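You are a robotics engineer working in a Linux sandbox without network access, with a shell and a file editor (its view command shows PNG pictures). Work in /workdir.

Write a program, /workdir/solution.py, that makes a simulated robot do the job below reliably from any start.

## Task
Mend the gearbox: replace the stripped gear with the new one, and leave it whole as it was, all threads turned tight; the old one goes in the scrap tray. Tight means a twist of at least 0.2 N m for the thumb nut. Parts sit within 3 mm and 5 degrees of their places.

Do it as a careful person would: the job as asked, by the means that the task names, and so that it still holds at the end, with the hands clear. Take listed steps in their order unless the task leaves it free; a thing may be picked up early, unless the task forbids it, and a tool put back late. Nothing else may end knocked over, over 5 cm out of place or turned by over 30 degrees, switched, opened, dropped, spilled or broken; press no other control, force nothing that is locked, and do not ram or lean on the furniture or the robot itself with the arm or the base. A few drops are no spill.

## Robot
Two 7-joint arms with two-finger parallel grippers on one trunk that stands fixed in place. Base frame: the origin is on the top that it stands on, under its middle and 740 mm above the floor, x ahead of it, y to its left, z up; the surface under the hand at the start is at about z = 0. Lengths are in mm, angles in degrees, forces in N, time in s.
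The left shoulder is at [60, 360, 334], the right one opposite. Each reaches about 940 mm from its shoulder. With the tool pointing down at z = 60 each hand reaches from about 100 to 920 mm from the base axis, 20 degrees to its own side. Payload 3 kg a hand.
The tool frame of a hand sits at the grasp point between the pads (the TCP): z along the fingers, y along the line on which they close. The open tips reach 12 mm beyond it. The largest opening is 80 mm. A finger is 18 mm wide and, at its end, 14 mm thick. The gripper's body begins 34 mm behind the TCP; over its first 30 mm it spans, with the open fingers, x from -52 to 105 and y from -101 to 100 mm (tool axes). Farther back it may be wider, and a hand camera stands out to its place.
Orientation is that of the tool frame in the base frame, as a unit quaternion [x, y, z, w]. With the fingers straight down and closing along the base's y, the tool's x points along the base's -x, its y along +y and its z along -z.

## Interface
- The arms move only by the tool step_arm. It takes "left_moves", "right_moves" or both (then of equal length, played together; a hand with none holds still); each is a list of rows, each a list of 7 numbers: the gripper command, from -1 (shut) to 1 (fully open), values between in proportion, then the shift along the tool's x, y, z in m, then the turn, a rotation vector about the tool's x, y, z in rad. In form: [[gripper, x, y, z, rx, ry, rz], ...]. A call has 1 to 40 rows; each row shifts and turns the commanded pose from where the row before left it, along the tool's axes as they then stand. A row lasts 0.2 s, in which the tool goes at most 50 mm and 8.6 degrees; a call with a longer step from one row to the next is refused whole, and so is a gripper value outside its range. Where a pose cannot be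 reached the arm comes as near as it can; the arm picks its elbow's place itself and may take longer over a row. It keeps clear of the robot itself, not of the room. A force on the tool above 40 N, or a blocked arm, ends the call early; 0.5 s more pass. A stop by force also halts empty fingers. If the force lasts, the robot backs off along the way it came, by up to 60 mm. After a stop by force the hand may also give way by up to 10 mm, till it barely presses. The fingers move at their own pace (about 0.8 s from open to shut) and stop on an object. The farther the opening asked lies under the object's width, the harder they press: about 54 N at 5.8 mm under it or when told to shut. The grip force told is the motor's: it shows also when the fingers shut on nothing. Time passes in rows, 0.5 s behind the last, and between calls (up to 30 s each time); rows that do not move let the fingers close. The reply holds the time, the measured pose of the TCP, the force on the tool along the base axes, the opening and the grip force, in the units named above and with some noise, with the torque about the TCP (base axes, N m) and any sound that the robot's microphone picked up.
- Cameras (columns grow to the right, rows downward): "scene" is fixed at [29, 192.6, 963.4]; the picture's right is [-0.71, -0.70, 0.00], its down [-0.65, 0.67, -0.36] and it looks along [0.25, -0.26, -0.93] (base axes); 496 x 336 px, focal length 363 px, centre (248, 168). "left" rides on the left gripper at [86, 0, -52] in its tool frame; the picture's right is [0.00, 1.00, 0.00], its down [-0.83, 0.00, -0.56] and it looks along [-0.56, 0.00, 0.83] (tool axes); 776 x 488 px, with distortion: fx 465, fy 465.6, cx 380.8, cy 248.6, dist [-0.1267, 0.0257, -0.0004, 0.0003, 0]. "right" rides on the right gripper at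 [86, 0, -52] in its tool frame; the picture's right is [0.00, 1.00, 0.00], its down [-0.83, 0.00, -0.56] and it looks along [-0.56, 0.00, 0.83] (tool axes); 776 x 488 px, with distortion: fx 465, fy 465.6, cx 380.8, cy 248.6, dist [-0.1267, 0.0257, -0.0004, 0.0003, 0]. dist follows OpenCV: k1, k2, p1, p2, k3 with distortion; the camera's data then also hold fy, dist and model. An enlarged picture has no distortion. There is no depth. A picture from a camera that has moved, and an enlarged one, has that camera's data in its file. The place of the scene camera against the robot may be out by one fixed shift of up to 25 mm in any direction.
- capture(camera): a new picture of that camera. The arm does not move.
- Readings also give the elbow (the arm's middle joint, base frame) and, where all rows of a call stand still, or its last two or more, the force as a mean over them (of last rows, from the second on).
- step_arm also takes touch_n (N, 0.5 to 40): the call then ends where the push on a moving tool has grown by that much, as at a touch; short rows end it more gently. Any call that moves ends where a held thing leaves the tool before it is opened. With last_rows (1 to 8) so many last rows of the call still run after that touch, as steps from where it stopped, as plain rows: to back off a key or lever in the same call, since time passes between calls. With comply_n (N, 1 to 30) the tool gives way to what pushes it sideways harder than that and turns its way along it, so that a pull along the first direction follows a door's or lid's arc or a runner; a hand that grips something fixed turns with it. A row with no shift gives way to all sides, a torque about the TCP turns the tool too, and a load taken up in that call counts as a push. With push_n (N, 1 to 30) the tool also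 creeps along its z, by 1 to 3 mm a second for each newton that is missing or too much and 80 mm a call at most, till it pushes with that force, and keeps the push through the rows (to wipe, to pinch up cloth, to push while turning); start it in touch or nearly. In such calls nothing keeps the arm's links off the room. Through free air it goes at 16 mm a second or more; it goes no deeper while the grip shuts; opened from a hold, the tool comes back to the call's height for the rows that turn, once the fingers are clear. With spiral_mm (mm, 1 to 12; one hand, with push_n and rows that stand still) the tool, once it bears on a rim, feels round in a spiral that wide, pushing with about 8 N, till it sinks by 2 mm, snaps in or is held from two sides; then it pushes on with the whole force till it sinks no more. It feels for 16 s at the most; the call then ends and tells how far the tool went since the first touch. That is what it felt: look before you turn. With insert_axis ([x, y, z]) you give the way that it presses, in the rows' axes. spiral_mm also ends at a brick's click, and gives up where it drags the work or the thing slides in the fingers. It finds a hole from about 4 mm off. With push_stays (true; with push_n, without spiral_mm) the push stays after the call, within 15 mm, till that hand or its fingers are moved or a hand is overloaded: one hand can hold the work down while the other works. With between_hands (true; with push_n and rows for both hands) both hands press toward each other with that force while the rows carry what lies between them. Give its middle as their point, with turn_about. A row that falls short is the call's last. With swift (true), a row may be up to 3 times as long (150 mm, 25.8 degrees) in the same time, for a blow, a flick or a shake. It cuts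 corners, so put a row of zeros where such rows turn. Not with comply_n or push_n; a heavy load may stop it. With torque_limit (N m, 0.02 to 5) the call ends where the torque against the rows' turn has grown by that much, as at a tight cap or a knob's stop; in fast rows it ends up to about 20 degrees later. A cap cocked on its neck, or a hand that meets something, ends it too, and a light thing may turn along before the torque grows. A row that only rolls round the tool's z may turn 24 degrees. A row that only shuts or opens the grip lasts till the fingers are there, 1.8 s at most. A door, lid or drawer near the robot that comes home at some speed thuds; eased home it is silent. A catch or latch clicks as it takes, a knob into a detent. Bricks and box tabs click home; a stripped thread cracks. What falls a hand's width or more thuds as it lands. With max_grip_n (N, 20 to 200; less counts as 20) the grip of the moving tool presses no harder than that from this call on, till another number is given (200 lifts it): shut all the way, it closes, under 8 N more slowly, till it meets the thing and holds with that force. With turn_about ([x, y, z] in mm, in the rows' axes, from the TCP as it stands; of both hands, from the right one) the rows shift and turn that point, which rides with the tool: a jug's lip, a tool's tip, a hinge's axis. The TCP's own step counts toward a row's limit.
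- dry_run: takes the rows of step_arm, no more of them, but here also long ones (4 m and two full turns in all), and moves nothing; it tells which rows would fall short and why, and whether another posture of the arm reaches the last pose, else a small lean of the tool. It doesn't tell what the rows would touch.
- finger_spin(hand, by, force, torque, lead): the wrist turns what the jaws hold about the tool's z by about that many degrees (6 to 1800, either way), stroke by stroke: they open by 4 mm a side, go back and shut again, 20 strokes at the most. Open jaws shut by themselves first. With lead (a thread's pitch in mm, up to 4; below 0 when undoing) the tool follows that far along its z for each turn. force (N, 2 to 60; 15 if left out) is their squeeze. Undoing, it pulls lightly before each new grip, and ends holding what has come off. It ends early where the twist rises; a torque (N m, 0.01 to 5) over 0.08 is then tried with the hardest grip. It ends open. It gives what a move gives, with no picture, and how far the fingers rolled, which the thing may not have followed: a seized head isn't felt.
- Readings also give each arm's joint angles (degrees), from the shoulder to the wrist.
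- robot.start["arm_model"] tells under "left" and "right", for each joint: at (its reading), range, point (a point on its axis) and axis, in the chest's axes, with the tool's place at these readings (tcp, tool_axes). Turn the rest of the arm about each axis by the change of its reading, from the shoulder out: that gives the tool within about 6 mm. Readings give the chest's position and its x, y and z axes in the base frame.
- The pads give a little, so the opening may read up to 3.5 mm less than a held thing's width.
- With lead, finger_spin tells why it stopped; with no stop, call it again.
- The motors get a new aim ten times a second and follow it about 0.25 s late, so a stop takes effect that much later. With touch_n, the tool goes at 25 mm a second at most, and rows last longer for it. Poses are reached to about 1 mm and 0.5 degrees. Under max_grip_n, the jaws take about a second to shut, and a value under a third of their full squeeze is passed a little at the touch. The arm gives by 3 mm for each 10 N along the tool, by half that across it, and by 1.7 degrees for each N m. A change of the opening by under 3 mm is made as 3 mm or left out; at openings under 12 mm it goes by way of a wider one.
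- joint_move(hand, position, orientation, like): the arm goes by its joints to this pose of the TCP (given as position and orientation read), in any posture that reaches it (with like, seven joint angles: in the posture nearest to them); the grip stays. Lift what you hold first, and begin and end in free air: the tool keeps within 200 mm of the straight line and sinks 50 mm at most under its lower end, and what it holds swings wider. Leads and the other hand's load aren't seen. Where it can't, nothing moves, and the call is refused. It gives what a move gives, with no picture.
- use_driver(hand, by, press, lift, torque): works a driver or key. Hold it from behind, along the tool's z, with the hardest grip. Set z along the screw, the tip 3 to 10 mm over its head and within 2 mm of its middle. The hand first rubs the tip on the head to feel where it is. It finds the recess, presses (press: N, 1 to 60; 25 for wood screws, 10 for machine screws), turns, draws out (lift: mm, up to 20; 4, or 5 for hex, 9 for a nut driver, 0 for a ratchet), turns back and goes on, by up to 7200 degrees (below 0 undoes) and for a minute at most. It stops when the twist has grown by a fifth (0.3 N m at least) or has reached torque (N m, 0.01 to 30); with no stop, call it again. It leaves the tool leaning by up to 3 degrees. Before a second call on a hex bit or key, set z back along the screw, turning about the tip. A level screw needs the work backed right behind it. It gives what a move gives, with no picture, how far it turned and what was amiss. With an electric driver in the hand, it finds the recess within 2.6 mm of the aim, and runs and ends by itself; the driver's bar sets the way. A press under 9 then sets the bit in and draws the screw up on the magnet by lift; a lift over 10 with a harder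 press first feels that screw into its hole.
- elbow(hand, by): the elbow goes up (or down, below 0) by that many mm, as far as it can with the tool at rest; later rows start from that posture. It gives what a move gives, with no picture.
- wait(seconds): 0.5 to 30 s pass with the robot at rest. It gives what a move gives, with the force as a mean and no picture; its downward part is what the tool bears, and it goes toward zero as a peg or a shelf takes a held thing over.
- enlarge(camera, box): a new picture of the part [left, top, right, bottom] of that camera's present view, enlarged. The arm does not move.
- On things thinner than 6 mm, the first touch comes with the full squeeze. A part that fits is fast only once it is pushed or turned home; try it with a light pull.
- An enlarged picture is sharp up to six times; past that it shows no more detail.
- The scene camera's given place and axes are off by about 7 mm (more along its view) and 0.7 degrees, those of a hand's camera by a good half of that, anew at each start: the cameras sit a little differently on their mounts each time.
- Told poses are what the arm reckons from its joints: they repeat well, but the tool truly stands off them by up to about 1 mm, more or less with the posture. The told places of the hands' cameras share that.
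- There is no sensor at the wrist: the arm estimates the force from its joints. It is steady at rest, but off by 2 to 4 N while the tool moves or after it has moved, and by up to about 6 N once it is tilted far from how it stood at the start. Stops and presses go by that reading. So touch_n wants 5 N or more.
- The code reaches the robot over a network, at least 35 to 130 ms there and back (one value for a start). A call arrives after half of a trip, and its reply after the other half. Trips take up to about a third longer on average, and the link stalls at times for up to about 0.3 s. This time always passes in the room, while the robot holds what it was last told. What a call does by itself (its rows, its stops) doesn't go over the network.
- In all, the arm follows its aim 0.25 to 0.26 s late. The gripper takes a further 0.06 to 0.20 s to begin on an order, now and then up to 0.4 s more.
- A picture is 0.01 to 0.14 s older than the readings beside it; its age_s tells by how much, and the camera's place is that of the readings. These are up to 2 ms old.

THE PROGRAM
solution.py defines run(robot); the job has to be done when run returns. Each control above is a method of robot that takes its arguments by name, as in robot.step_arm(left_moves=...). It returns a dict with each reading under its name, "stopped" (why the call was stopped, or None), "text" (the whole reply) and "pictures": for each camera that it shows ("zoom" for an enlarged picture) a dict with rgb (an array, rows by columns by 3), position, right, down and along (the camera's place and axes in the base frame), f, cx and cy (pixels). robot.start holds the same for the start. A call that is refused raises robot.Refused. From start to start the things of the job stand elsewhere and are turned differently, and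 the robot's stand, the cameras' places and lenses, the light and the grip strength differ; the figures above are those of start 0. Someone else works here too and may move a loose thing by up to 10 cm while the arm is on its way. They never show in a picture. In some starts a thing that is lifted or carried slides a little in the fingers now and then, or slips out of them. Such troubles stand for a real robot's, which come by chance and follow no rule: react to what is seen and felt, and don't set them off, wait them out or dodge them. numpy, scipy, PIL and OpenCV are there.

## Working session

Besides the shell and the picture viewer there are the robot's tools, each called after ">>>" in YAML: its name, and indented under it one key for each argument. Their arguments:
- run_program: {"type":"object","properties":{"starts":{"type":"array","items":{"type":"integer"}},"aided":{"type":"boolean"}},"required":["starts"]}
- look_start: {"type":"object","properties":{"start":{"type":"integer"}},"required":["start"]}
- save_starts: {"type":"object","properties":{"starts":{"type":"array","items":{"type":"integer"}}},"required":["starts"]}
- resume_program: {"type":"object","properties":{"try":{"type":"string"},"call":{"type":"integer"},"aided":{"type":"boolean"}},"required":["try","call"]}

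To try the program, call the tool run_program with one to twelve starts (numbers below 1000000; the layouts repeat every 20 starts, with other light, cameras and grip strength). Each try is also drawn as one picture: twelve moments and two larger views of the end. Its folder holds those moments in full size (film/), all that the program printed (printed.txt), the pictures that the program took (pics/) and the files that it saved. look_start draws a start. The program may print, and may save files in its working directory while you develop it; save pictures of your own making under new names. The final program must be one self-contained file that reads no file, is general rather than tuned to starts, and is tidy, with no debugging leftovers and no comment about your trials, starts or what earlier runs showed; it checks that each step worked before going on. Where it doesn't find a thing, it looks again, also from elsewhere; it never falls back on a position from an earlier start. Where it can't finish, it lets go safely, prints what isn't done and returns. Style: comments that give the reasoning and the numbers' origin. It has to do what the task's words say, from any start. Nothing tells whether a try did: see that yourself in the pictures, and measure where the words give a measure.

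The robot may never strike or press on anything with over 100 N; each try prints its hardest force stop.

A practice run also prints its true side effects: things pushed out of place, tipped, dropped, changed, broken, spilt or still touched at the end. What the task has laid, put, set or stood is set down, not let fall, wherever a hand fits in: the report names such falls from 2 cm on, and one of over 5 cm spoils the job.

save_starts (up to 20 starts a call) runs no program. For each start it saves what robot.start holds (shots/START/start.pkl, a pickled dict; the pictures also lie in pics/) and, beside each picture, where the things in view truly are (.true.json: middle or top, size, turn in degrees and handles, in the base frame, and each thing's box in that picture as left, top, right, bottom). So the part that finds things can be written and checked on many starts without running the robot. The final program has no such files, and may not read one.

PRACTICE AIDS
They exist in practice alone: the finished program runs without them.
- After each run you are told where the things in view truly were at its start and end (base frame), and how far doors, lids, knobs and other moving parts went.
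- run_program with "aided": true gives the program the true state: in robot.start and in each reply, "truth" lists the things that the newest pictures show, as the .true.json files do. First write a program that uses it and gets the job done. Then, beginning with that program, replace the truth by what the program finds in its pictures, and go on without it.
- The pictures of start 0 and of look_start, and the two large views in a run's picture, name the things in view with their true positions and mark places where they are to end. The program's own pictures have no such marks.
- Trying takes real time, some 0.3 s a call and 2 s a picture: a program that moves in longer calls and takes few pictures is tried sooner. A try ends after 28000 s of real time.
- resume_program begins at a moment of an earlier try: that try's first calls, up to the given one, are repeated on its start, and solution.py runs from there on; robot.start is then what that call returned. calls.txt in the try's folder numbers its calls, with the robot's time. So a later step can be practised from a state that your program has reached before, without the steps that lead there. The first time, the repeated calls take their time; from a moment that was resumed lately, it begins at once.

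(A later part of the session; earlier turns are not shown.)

```bash
cd /workdir/runs; t(){ n=$(grep -n "$2" $1/log.txt | head -1 | cut -d: -f1); sed -n "$n,\$p" $1/log.txt | grep -E "$3" | sed -e 's/ j \[.*ely [-0-9]*//' -e 's/^\[[0-9]* [0-9]*s\]//' -e 's/ F \[.*\] T [-0-9.]*//' -e 's/ [0-9.]*s \[0.*//' | tr -s ' ' | cut -c1-140 | head -$4; }; echo == 6; t 040_start6 "DROP new" "see_[lh]|find|PRINT|STOP|grip_n|SET_DOWN" 22; t 040_start6 "missed the new" "grasp|LOOK" 6; echo == 0; t 040_start0 "DROP thumb" "LOOK|see_[lh]|find|PRINT|STOP|grasp" 20
```

```text
== 6
 PRINT DROP new gear [179. -98. 119.]
 PRINT the new gear slipped out of the fingers
 find new gear True at [ 188. -118. 52.] err [ -1.6 -1.8 -27.3] yaw 2.2 tilt 180.0/0 
 see_loose new gear True at [ 190. -115. 57.] err [ 0.2 0.8 -21.6] yaw 2.1 tilt 180.0/0 
 see_loose new gear True at [ 190. -115. 57.] err [ 0.2 1. -21.7] yaw -5.1 tilt 180.0/0 
 l n=1 {'max_grip_n': 40} [ 190. -114.9 73.4] yaw -124.3 tilt 0.0 w 53.5 
 see_held new gear True at [ 190. -115. 76.] err [ -0.2 0.3 -21.5] yaw 9.9 tilt 179.8/0 [ 0.4 0.2 -1. 117.8 -135.9 -0.1]
 r n=1 {'max_grip_n': 40} [354.7 -34.5 244.7] yaw -0.2 tilt 90.2 w 0.0 
 PRINT the fingers missed the new gear
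 see_held new gear True at [380. 0. 235.] err [ -0.6 1.1 -21.4] yaw 9.4 tilt 179.7/0 [ 0.4 0.3 -1. 117.8 -135.7 -0.3]
 r n=1 {'max_grip_n': 40} [354.9 -35.7 245.5] yaw -0.3 tilt 90.0 w 0.0 
 PRINT the fingers missed the new gear
 see_held new gear True at [381. -0. 234.] err [ -0.4 0.7 -21.2] yaw 7.3 tilt 179.5/0 [ 0.3 0.3 -1.1 117.9 -135.6 -0.5]
 r n=1 {'max_grip_n': 40} [355. -34. 244.6] yaw -0.3 tilt 90.0 w 0.0 
 PRINT the fingers missed the new gear
 see_held new gear True at [380. 0. 234.] err [ 0.4 1.3 -22.1] yaw -6.4 tilt 179.6/0 [ 0.3 0.3 -1.1 117.9 -135.6 -0.5]
 r n=1 {'max_grip_n': 40} [354.8 -34.1 245.1] yaw -0.2 tilt 90.2 w 0.0 
 PRINT the fingers missed the new gear
 see_held new gear True at [381. 0. 234.] err [ -0.4 1. -22.2] yaw 4.4 tilt 179.6/0 [ 0.2 0.3 -1.1 117.8 -135.6 -0.5]
 r n=1 {'max_grip_n': 40} [354.7 -35.1 244.8] yaw -0.2 tilt 90.2 w 0.0 
 PRINT the fingers missed the new gear
 see_held new gear True at [380. 0. 234.] err [ -0.4 1. -22.3] yaw -5.1 tilt 179.6/0 [ 0.3 0.3 -1.2 117.8 -135.6 -0.6]
 LOOK 43
 LOOK 44
 LOOK 45
 LOOK 46
 LOOK 47
 LOOK 48
== 0
 PRINT DROP thumb nut [272. 132. 94.]
 PRINT the thumb nut slipped out of the fingers
 LOOK 46
 find thumb nut True at [315. 149. 6.] err [-0.9 -0.1 -1.4] yaw -0.0 tilt 180.0/180 
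 grasp l -41 [315. 149. 12.] yaw -100 tilt 0 askew 180 w 24 body 0.0 tips -0.4
 grasp r -54 [315. 149. 12.] yaw -100 tilt 0 askew 180 w 24 body 0.0 tips -0.4
 grasp r -54 [315. 149. 12.] yaw -100 tilt 0 askew 180 w 24 body 0.0 tips -0.4
 LOOK 47
 see_loose thumb nut True at [315. 149. 8.] err [-0.8 0.4 0.6] yaw 0.0 tilt 180.0/180 
 grasp r -30 [315. 149. 14.] yaw -100 tilt 0 askew 180 w 24 body 1.0 tips 1.6
 r n=8 {'touch_n': 8} [315.6 149.4 31.9] yaw -100.0 tilt 0.1 w 32.9 STOP stopped in row 5 (right hand): the force on the tool changed by as 
 PRINT the fingers met something on their way down
 grasp l -25 [315. 149. 14.] yaw -100 tilt 0 askew 180 w 24 body 1.0 tips 1.6
 grasp r -27 [315. 149. 14.] yaw 80 tilt 0 askew 180 w 24 body -3.0 tips 1.6
 grasp r -27 [315. 149. 14.] yaw 80 tilt 0 askew 180 w 24 body -3.0 tips 1.6
 LOOK 48
 see_loose thumb nut False at [315. 149. 8.] err [-0.8 0.4 0.6] yaw 0.0 tilt 180.0/180 
 LOOK 49
 find thumb nut True at [315. 148. 5.] err [-0.5 -0.6 -1.6] yaw 0.0 tilt 180.0/180 
 PRINT the thumb nut was not in its place
```

```bash
cd /workdir/runs && t(){ n=$(grep -n "$2" $1/log.txt | head -1 | cut -d: -f1); sed -n "$n,\$p" $1/log.txt | grep -E "$3" | sed -e 's/ j \[.*ely [-0-9]*//' -e 's/^\[[0-9]* [0-9]*s\]//' -e 's/ F \[.*\] T [-0-9.]*//' -e 's/ [0-9.]*s \[0.*//' | tr -s ' ' | cut -c1-140 | head -$4; }; echo == 19; t 040_start19 "DROP new" "see_h|PRINT|TURN_OVER|feel_down" 16; echo == 4; t 040_start4 "DROP thumb" "see_h|PRINT|TURN_OVER|feel_down|grip_n" 22; grep -n "DROP" -A6 040_start3/log.txt | grep -E "DROP|LOOK" ; grep -c LOOK 040_start3/log.txt; grep "DROP str" -A12 040_start3/log.txt | grep LOOK
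```

```text
== 19
 PRINT DROP new gear [327. -34. 119.]
 PRINT the new gear slipped out of the fingers
 see_held new gear True at [265. -64. 38.] err [-0.2 0.5 0.5] yaw -8.6 tilt 130.0/130 [ 3.5 0.1 -5.6 118.9 -82.1 -53. ]
 -> feel_down 0.14
 see_held new gear True at [ 141. -139. 37.] err [-0.2 0.7 0.7] yaw 5.0 tilt 129.6/129 [ 2.9 -0.1 -3.2 118.1 -82.5 -53.6]
 -> feel_down 0.12
 see_held new gear True at [ 141. -141. 37.] err [ 0.1 0.2 -0.2] yaw 7.0 tilt 129.3/129 [ 3.6 0. -3. 117.8 -82.6 -52.7]
 -> feel_down 0.33
 see_held new gear True at [ 140. -140. 36.] err [-0.1 0.1 -0.1] yaw 7.4 tilt 129.3/129 [ 3. 0. -2.5 117.7 -82.2 -52.1]
 -> feel_down 0.21
 see_held new gear True at [ 141. -140. 37.] err [ 0.1 -0.3 0.4] yaw 6.5 tilt 129.1/129 [ 3.6 0. -3. 117.4 -82.4 -52.9]
 -> feel_down 0.3
 PRINT the new gear cannot be brought upright
 see_held new gear True at [ 141. -141. 37.] err [-0.2 0.4 -0.1] yaw 6.5 tilt 129.6/129 [ 2.4 0.2 -2.6 155.1 -27.5 -68.7]
 -> feel_down 0.08
 see_held new gear True at [ 141. -140. 36.] err [0.3 0.2 0.4] yaw 11.4 tilt 129.8/130 [ 3.7 -0. -2.4 134.1 -63.2 -60.8]
== 4
 PRINT DROP thumb nut [ 326. -105. 98.]
 PRINT the thumb nut slipped out of the fingers
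 PRINT the thumb nut was not in its place
 l n=1 {'max_grip_n': 40} [ 254.5 -111.6 17.7] yaw -144.4 tilt 20.0 w 13.8 
 see_held thumb nut True at [ 256. -110. 32.] err [ 0.4 -0. 0.3] yaw -0.0 tilt 90.2/90 [ -1. -6.9 -5.7 -77.8 54.2 54.5]
 -> feel_down 0.44
 l n=1 {'max_grip_n': 40} [ 239.4 -195.4 18.4] yaw 139.3 tilt 20.0 w 13.8 
 see_held thumb nut True at [ 241. -197. 31.] err [ 0.5 -0.2 -0.7] yaw 0.0 tilt 90.4/90 [ 0.5 -7. -7. -77.6 54.4 54.2]
 -> feel_down -0.6
 l n=1 {'max_grip_n': 40} [ 238.7 -196.9 18.5] yaw 140.0 tilt 19.6 w 13.8 
 see_held thumb nut True at [ 240. -198. 32.] err [ 0. -0.4 0.4] yaw -0.0 tilt 90.0/90 [ -0. -7. -6.7 -77.4 54.5 54.1]
 -> feel_down -0.51
 l n=1 {'max_grip_n': 40} [ 239.3 -196.4 18.2] yaw 140.3 tilt 20.4 w 13.8 
 see_held thumb nut True at [ 241. -198. 32.] err [ 0.1 0.2 -0.1] yaw 0.0 tilt 90.2/90 [ 0.1 -7.1 -6.5 -77.3 54.6 54. ]
 -> feel_down -0.32
 l n=1 {'max_grip_n': 40} [ 239.2 -197.5 17.4] yaw 140.1 tilt 19.9 w 13.8 
 see_held thumb nut True at [ 240. -198. 32.] err [ 0.2 -0.2 -0.4] yaw 0.0 tilt 90.1/90 [ 0.5 -7.1 -5.9 -77.4 54.5 54.1]
 -> feel_down -0.82
 PRINT the thumb nut cannot be brought upright
 l n=1 {'max_grip_n': 40} [ 242.5 -199.6 17.4] yaw -39.3 tilt 20.1 w 13.8 
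 see_held thumb nut True at [ 241. -199. 32.] err [-0.8 0.2 0.3] yaw -0.0 tilt 89.9/90 [ -0.4 7. -5.6 77.9 54.1 -54.7]
 -> feel_down -0.04
269:[166 442s] PRINT DROP stripped gear [305. 124. 130.]
86
[171 449s] LOOK 32
[173 466s] LOOK 33
```

```bash
cd /workdir/dev; ls; wc -l core.py arm.py see.py job.py; cat build.sh; cat job.py | sed -n 1,360p
```

```text
arm.py
build.sh
build2.py
build_model.py
build_sab.sh
core.py
debug.py
ds.py
e1.py
e2.py
ed.py
he.py
job.py
js.py
k2.py
kin.py
lib.py
lib0.py
libA.pk
libA.py
libB.pk
libB.py
m.py
model.pkl
mont0.png
mont1.png
mount0.pkl
mounts.pkl
off.py
old
old2
sab.py
see.py
t1.py
t10.py
t11.py
t12.py
t2.py
t20.py
t21.py
t22.py
t23.py
t24.py
t25.py
t26.py
t3.py
t30.py
t4.py
t40.py
t41.py
t42.py
t43.py
t44.py
t45.py
t46.py
t47.py
t48.py
t49.py
t5.py
t50.py
t51.py
t6.py
t60.py
t61.py
t62.py
t63.py
t64.py
t65.py
t66.py
t67.py
t68.py
t69.py
t7.py
t8.py
t9.py
tab.py
tr.sh
v.png
v1.png
v15.png
v9.png
x1.py
x2.py
xhead.py
  448 core.py
  143 arm.py
  373 see.py
  675 job.py
 1639 total
#!/bin/bash
cd /workdir/dev; cat core.py arm.py see.py job.py > lib.py
if [ "$1" = final ]; then cp lib.py ../solution.py; else cat lib.py debug.py > ../solution.py; fi
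python -m py_compile ../solution.py && python -m pyflakes lib.py 2>/dev/null; wc -l ../solution.py


# ---------------------------------------------------------------- the job

# Pointing down, an arm turns its hand easily between these distances from its shoulder, and tolerably
# up to SPARE beyond them. Farther out to its own side than ASIDE, its elbow may swing out to a wall.
NEAR, FAR, ASIDE, SPARE = 430.0, 740.0, 200.0, 60.0
LOOK = 60.0  # from this far over its grip, the hand's camera has a part near the middle of its picture
SIGHT = np.linspace((-15, 0, 14), (-86, 0, 52 + LOOK), 8)  # the camera's line of sight then, in the grip's frame
# Grips. On a seated nut the pads slip at about 0.012 N m for each newton, so a nut cannot be overdone.
FIRM_N, SPIN_N, HARDEST_N = 40, 25, 200
TOUCH_N = 6  # just over the force estimate's error
TIGHT = 0.3  # N m: what is asked, and 0.1 for the estimate's error
EMPTY = 9.0  # an opening under this is narrower than anything that is held here
MIDDLE = level(380, 0, 250, 0)  # free air between the arms, over the box and short of the leaflet
MEETING = (355, 0, 245)  # where the hands meet, pointing at each other, well over the box
# Places to look from. The hand stays under 420 mm: the wrist must keep clear of the shelf over the table.
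STATIONS = [leaning(position, (0, pitch, 0), 0) for position, pitch in (
    ((350, 0, 410), 30), ((350, 0, 380), 12), ((380, -200, 300), 34), ((380, 200, 300), 34), ((330, 0, 300), 42))]

Grasp = namedtuple('Grasp', 'pose width worth')


def backed(pose, by):
    """A hand's pose, drawn back along its fingers."""
    return pose @ frame((0, 0, by))


class Job:
    def __init__(self, robot):
        self.arms = [Arm(robot, 'left'), Arm(robot, 'right')]
        self.arm = self.arms[0]  # the one at work; the other waits on its perch
        self.bench = Bench()
        self.misses = 0  # failed tries of the present step

    # ------------------------------------------------------------ getting about

    def load(self):
        return next(iter(self.bench.on(self.arm)), None)

    def check(self, stop=None):
        """After a move: what was held is still held, and nothing stopped the arm."""
        arm, part = self.arm, self.load()
        if part and stop:
            arm.play([arm.row()] * 2)  # lets the fingers shut, if they have come to be empty
        if part and arm.width < EMPTY:
            part.put(None)
            raise Trouble(f'the {part.name} slipped out of the fingers')
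        if stop:
            raise Trouble(stop)

    def feel(self, goal, step, force):
        """Go toward a pose until something is in the way; says whether something was."""
        stop = self.arm.move(goal, step=step, touch_n=force)
        if stop and 'left the tool' in stop:
            self.check(stop)
        self.check()
        return bool(stop)

    def shift(self, goal, step=10):
        self.check(self.arm.move(goal, step=step))

    def travel(self, goal):
        """Up, across and down, as low as leaves 10 mm of room: what falls then falls least. Over the
        table 35 mm are kept, for a part may lie there unseen. Close to the robot, the hand may have
        to do its turning at the other end of the way."""
        arm, bench, part = self.arm, self.bench, self.load()
        carried = [apply(part.local, part.corners)] if part else []
        points = np.vstack([BODY, fingers(arm.opening or arm.width), *carried])
        options = []
        for height in np.arange(60, 320, 10):
            start, end = (raised(pose, max(height - pose[2, 3], 0)) for pose in (arm.pose, goal))
            across = frame(end[:3, 3] - start[:3, 3])
            for via, detour in ((across @ start, 40), (inverse(across) @ end, 40), (end, 0)):
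                swept = apply_each(arm.way(start, via, 12) + arm.way(via, end, 12), points)
                room = min(bench.clearance(swept, [bench.stands]).min(), swept[..., 2].min() - 25, 10)
                options.append((room, min(bench.stands.distance(swept).min(), 10), -height - detour, [start, via, end]))
            if room == 10:
                break
        self.check(arm.move(*max(options, key=lambda option: option[:3])[3], goal, step=22 if part else 40))

    def straighten(self):
        """Undo the twist that the arm gathers as it picks its elbow's place move by move."""
        self.travel(MIDDLE)
        self.check(self.arm.swing(MIDDLE))

    def retire(self, arm):
        self.check(arm.swing(arm.gate) or arm.move(arm.perch))

    def use(self, arm):
        if arm is not self.arm:
            self.straighten()
            self.retire(self.arm)
            self.arm = arm
            self.check(arm.move(arm.gate) or arm.swing(MIDDLE))

    def reach(self, arm, points):
        """By how much the worst of the points lies within the arm's easy range."""
        d = arm.distance(points)
        return np.min([d - NEAR, FAR - d, ASIDE - arm.sign * np.asarray(points)[..., 1]], axis=0).min(-1)

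    def arm_for(self, *points):
        """The arm at work if it suits these points about as well as the other."""
        return max(self.arms, key=lambda arm: min(self.reach(arm, points), 0) + 10 * (arm is self.arm))

    def ease(self, poses, opening, arm=None):
        """How well the hand fits at each pose. 20 mm of room are plenty for its body and 3 for the
        fingers; the last joint should keep 45 degrees from its stops, and the wrist 30 mm from full
        stretch. After a miss, some other side is favoured, so that the next try sees and takes things
        differently, and whatever is like a pose that the arm fell short of is shunned."""
        arm, poses = arm or self.arm, np.asarray(poses)
        body, tips = (self.bench.clearance(apply_each(poses, points)) for points in (BODY, fingers(opening)))
        body = np.minimum(body, self.bench.stands.distance(apply_each(backed(poses, 2 * LOOK), BODY)))  # the forearm
        bend = np.abs(wrap(heading(poses) - arm.easy_yaw(poses[:, :3, 3])))
        wrist = arm.distance(backed(poses, 200 + LOOK)[:, :3, 3])
        worth = (np.minimum(body, 20) + 3 * np.minimum(body - 4, 0)
                 + 2 * np.minimum(tips, 3) + 20 * np.minimum(tips - 0.5, 0)
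                 - 0.02 * bend - 0.5 * np.maximum(bend - 115, 0)
                 - 0.2 * np.maximum(NEAR - SPARE - wrist, 0) - np.maximum(wrist - FAR - 30, 0)
                 + 3 * min(self.misses, 3) * np.cos(np.radians(heading(poses) + 137 * self.misses)))
        for barred in arm.barred:
            near = np.linalg.norm(poses[:, :2, 3] - barred[:2, 3], axis=1) < 70
            worth -= 25 * near * np.maximum(1 - np.abs(wrap(heading(poses) - heading(barred))) / 90, 0)
        return worth

    def ease_at_box(self, poses, opening, arm=None):
        """Facing across the box, the camera sees most of it."""
        return self.ease(poses, opening, arm) + 5 * np.abs(np.asarray(poses)[:, :3, 1] @ self.bench.box.pose[:3, 0])

    # ------------------------------------------------------------ looking

    def search(self, *things):
        """Look from one place after another until all the things are found; returns those that are not."""
        missing = list(things)
        for station in np.roll(STATIONS, -(self.misses // 3), axis=0):
            if missing:
                self.travel(station)
                view = self.arm.look()
                missing = [thing for thing in missing if not self.bench.find(view, thing)]
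        return missing

    def locate(self, thing):
        if self.search(thing):
            raise Trouble(f'the {thing.name} is nowhere to be seen')

    def lost(self, thing):
        """A thing is not where it was. Find it, then begin the step again."""
        self.locate(thing)
        raise Trouble(f'the {thing.name} was not in its place')

    def look_at_box(self):
        view = self.arm.look()
        if not self.bench.see_box(view):
            self.lost(self.bench.box)
        return view

    def look_at(self, part):
        if part.carrier is self.bench.box:
            seen = self.bench.see_fitted(self.look_at_box(), part)
        else:
            seen = self.bench.see_loose(self.arm.look(), part)
        if not seen:
            self.lost(part)

    def calibrate(self, arm):
        """The camera sits up to 10 mm off its told place. Seen from four sides, the box must come out
        at one place, flat on the table: that tells the camera's true place on the hand."""
        box = self.bench.box
        self.use(arm)
        start = level(*box.pose[:2, 3], 0, heading(box.pose))
        aim = apply(start, (0, 0, 50))
        away = np.r_[unit(aim[:2] - arm.shoulder), 0]
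        outward = np.cross([0, 0, 1], away) * np.clip((520 - arm.distance(aim)) / 10, -10, 20)  # eases the reach
        sights = []
        for aside, yaw in [(0, -100), (12, -30), (-12, 40), (0, 110)][::-arm.sign]:
            self.travel(backed(leaning(aim, outward + aside * away, arm.easy_yaw(aim) + yaw), 130))
            view = arm.look()
            box.put(start)
            if not self.bench.see_box(view, 16, 6):
                self.lost(box)
            sights.append((view.pose, inverse(view.pose) @ box.pose))

        def misfit(x):  # in standard deviations of the arm's own error
            true = frame(x[6:9]) @ start @ frame(turn=x[9:])
            return np.concatenate([numbers(inverse(true) @ told @ frame(x[:3], x[3:6]) @ seen)
                                   / [0.4, 0.4, 0.5, 0.3, 0.3, 0.2] for told, seen in sights])

        likely = np.array([5, 5, 5, 0.5, 0.5, 0.5, 20, 20, 1, 0.4, 0.4, 5])
        x = least_squares(lambda x: np.r_[misfit(x), x / likely], np.zeros(12), loss='soft_l1').x
        box.put(frame(x[6:9]) @ start @ frame(turn=x[9:]))
        if np.abs(misfit(x)).max() > 6:
            raise Trouble('the views of the gearbox disagree')
        arm.mount, arm.calibrated = arm.mount @ frame(x[:3], x[3:6]), True

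    def make_room(self):
        """Both hands rise over the leaflet's top, and the right one goes to its perch."""
        left, right = self.arms
        self.check(left.move(raised(left.pose, max(310 - left.pose[2, 3], 0)))
                   or right.move(raised(right.pose, max(310 - right.pose[2, 3], 0)), right.gate, right.perch))

    def survey(self):
        bench = self.bench
        if bench.box in self.search(bench.box, bench.leaflet):
            raise Trouble('the gearbox is nowhere to be seen')
        for arm in self.arms:
            if not arm.calibrated:
                self.calibrate(arm)
        missing = self.search(bench.tray, bench.board, bench.leaflet, bench.new)
        if bench.tray in missing or bench.new in missing:
            raise Trouble('not found: ' + ', '.join(thing.name for thing in missing))

    # ------------------------------------------------------------ taking a part

    def grasp_for(self, part, arm):
        """The best pose of a hand on a part, with the part's width there and its worth. In the box a
        part is taken straight from above; elsewhere as straight as the room and a tilt of 40 degrees
        allow, and from a side where nothing hides it."""
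        bench, options = self.bench, []
        in_box = part.carrier is bench.box
        for way in part.ways:
            fit = tilt(way.frames) < 1 if in_box else tilt(part.pose @ way.frames) < 40
            if fit.any():
                frames, opening = way.frames[fit], way.width + 9
                worth = (self.ease_at_box if in_box else self.ease)(part.pose @ frames, opening, arm)
                if not in_box:
                    worth += 0.7 * np.minimum(bench.clearance(apply_each(part.pose @ frames, SIGHT), [part]) - 12, 0)
                if part is bench.cover and not in_box:  # the same grip has to do at the box too
                    worth += np.minimum(self.ease(raised(bench.box.pose, part.seat) @ frames, opening, arm) - 10, 0)
                worth -= 0.4 * np.minimum(tilt(frames), 180 - tilt(frames)) + 1.5 * way.short
                options.append(Grasp(part.pose @ frames[worth.argmax()], way.width, worth.max()))
        if not options:
            self.lost(part)
        return max(options, key=lambda grasp: grasp.worth)

    def come_over(self, part):
        """Bring the open hand over a part until it is seen where it was seen last, for it may be on the
        move. Returns the pose in which to grip it, and its width."""
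        arm, carrier = self.arm, part.carrier
        goal, width, _ = self.grasp_for(part, arm)
        for _ in range(5):
            arm.opening, before = width + 9, part.place
            self.travel(backed(goal, LOOK))
            self.look_at(part)
            if part.carrier is not carrier:
                raise Trouble(f'the {part.name} turns out to be on its pin')
            goal, width, _ = self.grasp_for(part, arm)
            moved = np.linalg.norm(part.place - before)
            if moved < 2.5 and apart(backed(goal, LOOK), arm.pose) < 25:
                arm.opening = width + 9
                return goal, width
            if moved > 25:
                break
        raise Trouble(f'the {part.name} has moved')

    def reach_down(self, goal):
        """Bring the open fingers down round a part, feeling for anything in their way."""
        arm = self.arm
        if self.feel(backed(goal, 30), 5, 12) or self.feel(goal, 4, 8):
            if (inverse(goal) @ arm.pose)[2, 3] > 3:
                raise Trouble('the fingers met something on their way down')
            self.shift(backed(arm.pose, 1))

    def shut_on(self, arm, part, goal, width):
        """Grip a part. The pads centre and square it; along them it sits as the hand missed its goal."""
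        arm.grip(0, max_grip_n=FIRM_N)
        if not width - 5 < arm.width < width + 2.5:
            raise Trouble(f'the fingers missed the {part.name}')
        part.carrier, part.local = arm, frame((inverse(arm.pose) @ goal)[:3, 3] * [1, 0, 1]) @ inverse(goal) @ part.pose

    def pick_up(self, part, goal, width):
        """Lift the part between the fingers off its pin or off the table; put it back if it hangs on."""
        arm, bench = self.arm, self.bench
        pinned, z, turn = part.carrier is bench.box, part.local[2, 3], heading(part.local)
        self.shut_on(arm, part, goal, width)
        start, box = arm.pose, bench.box.pose
        caught = self.feel(raised(start, part.tip + 4 - z if pinned else 20), 4, 10)
        if pinned and not caught and bench.see_box(arm.look(), 6, 6):
            caught = apply(inverse(box) @ bench.box.pose, (part.along, 0, 0))[2] > 5
        bench.box.put(box)
        if caught:
            self.feel(start, 4, 10)
            self.let_go(part)
            if pinned:
                bench.pin(part, z, turn)
            raise Trouble(f'the {part.name} did not come free')

    def take(self, part, goals):
        """With the arm that suits both the part and the goals, or else the one that suits the part,
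        unless the other has a far better grasp on it. After three misses its place is in doubt."""
        if part.pose is None or part.carrier is None and self.misses % 4 == 3:
            self.locate(part)
        choice = self.arm_for(part.place, *goals)
        if self.reach(choice, [part.place, *goals]) < -SPARE:
            choice = self.arm_for(part.place)
        self.use(max(self.arms, key=lambda arm: self.grasp_for(part, arm).worth + 20 * (arm is choice)))
        goal, width = self.come_over(part)
        self.reach_down(goal)
        if part in self.bench.nuts and part.carrier:
            goal = self.unscrew(part)
        self.pick_up(part, goal, width)

    def fetch(self, part, *goals):
        """End with the part upright in a hand that reaches the goals. One that lay overturned goes from
        hand to hand; one that lay on its side, or is in the wrong hand, is laid down and taken anew."""
        for _ in range(5):
            if self.load() is not part:
                self.take(part, goals)
            if tilt(part.local) > 140:
                self.turn_over(part)
            if tilt(part.local) > 22:
                self.lay_down(part, [self.arm])
            elif goals and self.reach(self.arm, goals) < -SPARE and self.arm_for(*goals) is not self.arm:
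                self.lay_down(part, self.arms)
            else:
                return
        raise Trouble(f'the {part.name} cannot be brought upright')

    def turn_over(self, part):
        """The hands point at each other, their fingers crossed, and the free one takes the part's top."""
        giver, taker = self.arm, self.arms[self.arm is self.arms[0]]
        offer = leaning(MEETING, (-90 * giver.sign, 0, 0), 90 * giver.sign)
        facing = leaning(MEETING, (-90 * taker.sign, 0, 0), 0)
        self.bench.see_held(giver.look(), part)
        self.straighten()
        try:
            self.check(giver.swing(offer))
            self.shift(offer @ frame(turn=-lean(part.local @ FLIP)))  # the part's axis along the line between them
            goal = frame((part.pose @ part.grip)[:3, 3] - MEETING) @ facing
            taker.opening = part.width + 20  # each arm is off by up to 1 mm, and so is the part in the hand
            self.check(taker.move(taker.gate) or taker.swing(backed(goal, LOOK)) or taker.move(backed(goal, 25)))
            self.check(taker.move(goal, step=4, touch_n=8))
            self.shut_on(taker, part, goal, part.width)
            self.arm = taker
        finally:
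            idle = giver if self.arm is taker else taker
            idle.grip(min(max(idle.width + 12, 30), 80))
            if tilt(idle.pose) > 45:
                idle.move(backed(idle.pose, LOOK), step=10)
                idle.swing(idle.gate)
            idle.move(idle.perch)
            self.arm.swing(MIDDLE)
        self.check()

    # ------------------------------------------------------------ setting a part down

    def free_spot(self, part, arms):
        """The hand's pose at the nearest bare spot of the table where part and hand have room. A part
        held askew stands as upright as the hand's room over the table allows; one that is held on edge
        or beyond is left so, for it can be taken in a better way once it lies in the open."""
        bench = self.bench
        for share in np.linspace(0, 1, 21) if tilt(part.local) < 82 else [1]:
            hand = part.resting(frame(turn=-share * lean(inverse(part.local)))) @ inverse(part.local)
            if apply(hand, BODY)[:, 2].min() > 8 and tilt(hand) < 40:
                break
        places = grid(np.arange(140, 500, 14), span(330, 14), [0])
        yaws = range(0, 360, 15 if part is bench.cover else 30)
        poses = np.concatenate([shifted(level(0, 0, 0, yaw), places) for yaw in yaws])
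        room = bench.clearance(apply_each(poses, part.footprint), [bench.table])
        reach = np.min([self.reach(arm, poses[:, None, :3, 3]) for arm in arms], axis=0)
        worth = (np.minimum(room, 30) + 0.1 * np.minimum(reach, 0) + 0.5 * np.minimum(reach + SPARE - 20, 0)
```

```bash
cd /workdir/dev; sed -n 360,680p job.py
```

```text
        worth = (np.minimum(room, 30) + 0.1 * np.minimum(reach, 0) + 0.5 * np.minimum(reach + SPARE - 20, 0)
                 + 0.06 * np.minimum(poses[:, 0, 3] - 230, 0)  # if shifted toward the stands, it is still in reach
                 - 0.03 * np.linalg.norm(poses[:, :2, 3] - part.place[:2], axis=1))
        good = np.argsort(-worth)[:2000]
        return poses[good[np.argmax(worth[good] + 1.5 * self.ease(poses[good] @ hand, part.opening))]] @ hand

    def feel_down(self, goal):
        """Lower the hand to a little under the goal, or until it bears; returns its height over the goal.
        A stop short of the goal is tried again with more force, as it may have been the estimate's error."""
        for force in (TOUCH_N, TOUCH_N + 3):
            touched = self.feel(raised(goal, -3), 2, force)
            height = self.arm.pose[2, 3] - goal[2, 3]
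            if not touched or height < 1.5:
                break
        return height

    def let_go(self, part):
        part.put(part.pose)
        self.arm.grip(min(self.arm.width + 10, 80))

    def set_down(self, part, goal):
        """Set the held part down, the hand ending at the goal, and see how it lies. It is felt for from
        15 mm up: that far it can have slid down the pads and still be held."""
        self.travel(raised(goal, 36))
        self.shift(raised(goal, 15), 11)
        height = self.feel_down(goal)
        self.let_go(part)
        part.put(raised(part.pose, -height))
        self.shift(backed(self.arm.pose, LOOK), 20)
        self.look_at(part)

    def lay_down(self, part, arms):
        self.bench.see_held(self.arm.look(), part)
        self.set_down(part, self.free_spot(part, arms))

    def set_aside(self, part):
        self.fetch(part)
        self.lay_down(part, [self.arm])

    def scrap(self, part):
        """The gear comes in just over the tray's rim; after a miss higher, where more of the tray shows."""
        bench = self.bench

        def in_tray():
            poses = [level(*bench.tray.place[:2], TRAY_FLOOR, yaw) @ inverse(part.local) for yaw in range(0, 360, 15)]
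            return poses[np.argmax(self.ease(poses, part.opening))]

        self.fetch(part, bench.tray.place)
        self.travel(raised(in_tray(), 42 + 45 * min(self.misses, 2)))
        view = self.arm.look()
        bench.see_held(view, part)
        if not bench.see_tray(view):
            self.lost(bench.tray)
        self.set_down(part, in_tray())
        if not bench.in_tray(part):
            raise Trouble(f'the {part.name} is not in the tray')

    # ------------------------------------------------------------ putting parts on their pins

    def phase_for(self, part):
        """How a part must be turned in the box. Wheels of m and n teeth, turned by a and b, mesh where
        m a + n b = 180 (mod 360); the double gear's big wheel is turned half a tooth from its pinion."""
        bench = self.bench
        red, new, green = (heading(inverse(bench.box.pose) @ p.pose) for p in (bench.red, bench.new, bench.green))
        if part is bench.new:  # of the two turns that suit the red gear, the one that lets the blue one in
            return min((-0.6 * red, -0.6 * red + 18), key=lambda a: abs(wrap(10 * a - 14 * green)))
        if part is bench.blue:
            return (180 - 14 * green - wrap(10 * new - 14 * green) / 2) / 22
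        return 0.0

    def carrying(self, part, motion):
        """The hand's pose that moves the held part so, in the part's own frame."""
        return part.pose @ motion @ inverse(part.local)

    def aim(self, part, rest):
        """Bring the held part just over its pin by sight; returns the hand's pose with the part at rest."""
        bench, arm = self.bench, self.arm

        def hand_at(z, turn):
            return bench.box.pose @ level(part.along, 0, z, self.phase_for(part) + turn) @ inverse(part.local)

        turns = np.arange(0, 359, part.pitch or 10)
        turn = turns[np.argmax(self.ease_at_box([hand_at(rest, t) for t in turns], part.opening))]
        self.travel(hand_at(part.tip + 12, turn))
        for _ in range(3):
            bench.see_held(self.look_at_box(), part)
            turn = min(turns, key=lambda t: apart(arm.pose, hand_at(part.tip + 12, t)))
            if apart(arm.pose, hand_at(part.tip + 12, turn)) < 3:
                break
            self.shift(hand_at(part.tip + 12, turn))
        self.shift(hand_at(part.tip + 3, turn), 4)
        self.shift(hand_at(part.tip + 2, turn))
        return hand_at(rest, turn)

    def sway(self, part):
        """Let the cover bear on the studs, 2 mm of the arm's give making about 6 N, and sway it so that
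        each end in turn passes over all places within 3 mm: a hole drops on its stud as it passes."""
        t = np.linspace(0, 2 * np.pi, 38)
        sways = [level(0.7 * np.sin(5 * a), 1.2 * np.sin(3 * a), -1, 1.6 * np.sin(2 * a)) for a in t]
        self.check(self.arm.move(*[self.carrying(part, sway) for sway in sways]))

    def slide_on(self, part):
        """Lower the held part down its pin by feel; returns how far over its rest it stopped."""
        bench, arm = self.bench, self.arm
        rest = NUT_LOOSE if part in bench.nuts else part.seat
        goal = self.aim(part, rest)
        height = self.feel_down(goal)
        if part is bench.cover:
            for _ in range(2):
                if height > 2:
                    self.sway(part)
                    height = self.feel_down(goal)
        elif height > part.tip - rest - 2.5:  # it stands on the pin's tip
            arm.play([arm.row()] * 2, push_n=6, spiral_mm=3, insert_axis=(-(arm.pose @ FLIP)[2, :3]).tolist())
            self.check()
            height = arm.pose[2, 3] - goal[2, 3]
        for angle in (4, -8, 11, -15):  # tooth on tooth: try to either side
            if 1.5 < height < 11 and len(part.phases) > 1:
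                self.shift(raised(arm.pose, 2))
                self.shift(self.carrying(part, level(0, 0, 0, angle)))
                height = self.feel_down(raised(arm.pose, goal[2, 3] - arm.pose[2, 3]))
        return height

    def put_on(self, part):
        """Put a part on its pin. If it will not go down, lay it aside: the next try grips it afresh."""
        bench = self.bench
        self.fetch(part, apply(bench.box.pose, (part.along, 0, 0)))
        height = self.slide_on(part)
        if height > (3.5 if part in bench.nuts else 2):  # a nut may ride up to a turn higher on its thread's start
            self.feel(raised(self.arm.pose, part.tip + 5 - part.pose[2, 3]), 4, 12)
            self.lay_down(part, [self.arm])
            raise Trouble(f'the {part.name} stopped {height:.0f} mm over its place')
        if part is bench.new:  # turn it, and the red gear with it, till the blue one can mesh on both sides
            new, green = (heading(inverse(bench.box.pose) @ p.pose) for p in (part, bench.green))
            self.shift(self.carrying(part, level(0, 0, 0, wrap(14 * green - 10 * new) / 10)))
        self.let_go(part)
        bench.pin(part, NUT_LOOSE if part in bench.nuts else part.seat, heading(inverse(bench.box.pose) @ part.pose))
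        self.shift(backed(self.arm.pose, LOOK), 20)

    def seated(self, part):
        return part.carrier is self.bench.box and part.local[2, 3] <= part.seat

    def refit(self, part):
        """Put a gear or the cover in its place, and see that it sits there."""
        if self.seated(part):
            self.come_over(part)
        else:
            self.put_on(part)
            self.look_at(part)
        if not self.seated(part):
            raise Trouble(f'the {part.name} does not sit down')

    # ------------------------------------------------------------ the thumb nuts

    def on_nut(self, nut, yaw):
        return level(*(nut.pose @ nut.grip)[:3, 3], yaw)

    def stroke_range(self, nut):
        """The lowest and highest yaw between which the hand can turn freely on a nut: 240 degrees at most."""
        yaws = self.arm.easy_yaw(nut.place) + span(120, 10)
        room = self.bench.clearance(apply_each([self.on_nut(nut, yaw) for yaw in yaws], BODY))
        pairs = [(a, b) for a in range(len(yaws)) for b in range(a + 4, len(yaws))]
        a, b = max(pairs, key=lambda p: (min(room[p[0]:p[1] + 1].min(), 6), p[1] - p[0]))
        return yaws[a], yaws[b]

    def stroke(self, nut, yaw, angle, force):
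        """Open, go to this yaw, shut and turn the nut, following its thread.
        Near its shoulder the arm is folded, and holds its place only if the hand rolls more slowly."""
        arm = self.arm
        easy, fast = arm.easy_yaw(nut.place), 22 if arm.distance(nut.place) > NEAR + 10 else 14
        arm.opening = nut.opening
        self.check(arm.play([arm.row()] + arm.rows_rolling(yaw - easy - wrap(heading(arm.pose) - easy), fast)))
        rows = arm.rows_along(arm.path([self.on_nut(nut, yaw)]))
        rise = np.clip(nut.local[2, 3] + angle / 360, NUT_SEAT, NUT_LOOSE) - nut.local[2, 3]
        arm.opening = 0
        self.check(arm.play(rows + [arm.row()] + arm.rows_rolling(angle, fast, rise), max_grip_n=force))
        if not nut.width - 3 < arm.width < nut.width + 2:
            raise Trouble('the fingers missed the thumb nut')
        nut.local = raised(nut.local, rise)

    def spin(self, nut, turns, force=SPIN_N):
        """Turn a nut by at least so many turns (over 0 undoes it); the pads slip by some 4 per cent.
        A stroke may nudge the box by half a millimetre, so the hand is set anew after a dozen."""
        low, high = self.stroke_range(nut)
        count = int(abs(turns) * 360 / 0.96 / (high - low)) + 1
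        angle = turns * 360 / 0.96 / count
        for done in range(count):
            if done and done % 12 == 0:
                self.settle_on(nut)
            self.stroke(nut, (low + high - angle) / 2, angle, force)

    def unscrew(self, nut):
        """Break the nut loose with a firm grip, then spin it off its thread with most of a turn to spare.
        Returns the hand's pose on it."""
        self.spin(nut, 0.2, HARDEST_N)
        self.spin(nut, max(NUT_LOOSE - nut.local[2, 3], 0) + 0.9)
        return self.on_nut(nut, heading(self.arm.pose))

    def wring(self, nut):
        """One slow, firm stroke; returns the twist that the nut took. On a seated nut the twist swings as
        the pads ride over the knurl, once in 40 degrees, so it is read every 5 and the top two count."""
        arm, twists = self.arm, []
        self.stroke(nut, np.mean(self.stroke_range(nut)) + 22, -5, FIRM_N)
        for _ in range(8):
            twists.append(arm.twist)
            self.check(arm.play(arm.rows_rolling(-5, 6)))
        twists.append(arm.twist)
        arm.grip(nut.opening)
        idle = arm.twist
        arm.play([arm.row()] * 2)
        return np.mean(sorted(twists)[-2:]) - (idle + arm.twist) / 2

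    def settle_on(self, nut):
        """Bring the open fingers round a nut on its stud, by a fresh look."""
        self.back_off()
        self.reach_down(self.come_over(nut)[0])

    def screw_on(self, nut):
        """Spin the nut down, then wring it until two strokes have met the twist that is asked."""
        if nut.carrier is not self.bench.box:
            self.put_on(nut)
        self.use(self.arm_for(nut.place))
        self.settle_on(nut)
        self.spin(nut, NUT_SEAT - min(nut.local[2, 3], NUT_LOOSE) - 0.3)
        self.settle_on(nut)
        met = 0
        for _ in range(12):  # a turn and a half
            if met < 2:
                met += self.wring(nut) > TIGHT
        self.shift(raised(self.arm.pose, LOOK), 20)
        self.look_at(nut)
        if met < 2 or not self.seated(nut):
            raise Trouble('the thumb nut is not tight yet')

    # ------------------------------------------------------------ the whole

    def inspect(self):
        """A last look from high up at the tray, and from closer at every part of the box."""
        bench = self.bench
        self.locate(bench.tray)
        if not (bench.see_loose(self.arm.look(), bench.old) and bench.in_tray(bench.old)):
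            self.scrap(bench.old)
        poses = [raised(bench.box.pose, 200) @ level(0, 0, 0, yaw) for yaw in range(0, 360, 10)]
        self.travel(poses[np.argmax(self.ease_at_box(poses, self.arm.opening))])
        view = self.look_at_box()
        for part in bench.parts:
            if part is not bench.old and not (bench.see_fitted(view, part) and self.seated(part)):
                raise Trouble(f'the {part.name} is not seen in its place')

    def leave(self):
        """Set down whatever is still held, and take the hand away."""
        if self.load():
            self.lay_down(self.load(), [self.arm])
        self.straighten()
        self.retire(self.arm)

    def back_off(self):
        """Open empty fingers a little, rise clear of the things, and point straight down. Where the other
        arm is in the way of that, rise toward the middle."""
        arm = self.arm
        if not self.load() and arm.opening == 0:
            arm.grip(min(max(arm.width + 10, 27), 80))
        if arm.pose[2, 3] < 140:
            clear = backed(arm.pose, 0 if self.load() else 20)
            high = raised(clear, max(140 - clear[2, 3], 0))
            upright = level(*high[:3, 3], heading(high))
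            try:
                stop = arm.move(clear, high, upright, step=10)
            except Trouble:
                stop = arm.move(level(*30 * unit((MIDDLE - upright)[:2, 3]), 0, 0) @ upright, step=10)
            self.check(stop)

    def attempt(self, step, *parts, tries=12):
        """Do a step, beginning it again after each trouble; says whether it was done."""
        for self.misses in range(tries):
            try:
                if self.misses:
                    self.back_off()
                if abs(self.arm.joints[2]) > 75 and self.bench.box.pose is not None:  # the upper arm's twist
                    self.straighten()
                step(*parts)
                return True
            except Trouble as trouble:
                print(trouble)
        return False

    def steps(self):
        """The steps in their order, each with what it is called. Of the nuts, the one comes first that
        the arm at work reaches better."""
        bench = self.bench

        def nuts():
            return sorted(bench.nuts, key=lambda nut: -self.reach(self.arm, [apply(bench.box.pose, (nut.along, 0, 0))]))

        yield 'clearing the view', self.make_room
        yield 'finding the things', self.survey
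        for part in (*nuts(), bench.cover, bench.blue):  # the blue gear overlaps the stripped one
            yield f'taking off the {part.name}', self.set_aside, part
        yield 'scrapping the stripped gear', self.scrap, bench.old
        for part in (bench.new, bench.blue, bench.cover):
            yield f'putting on the {part.name}', self.refit, part
        for nut in nuts():
            yield 'screwing on a thumb nut', self.screw_on, nut
        yield 'the last check', self.inspect


def run(robot):
    job = Job(robot)
    for name, *step in job.steps():
        if not job.attempt(*step):
            print(f'Not done: {name}, and all that comes after it.')
            break
    else:
        print('The gearbox is mended, and the stripped gear lies in the scrap tray.')
    if not job.attempt(job.leave, tries=4):
        print('Not done: taking the hand away.')
```

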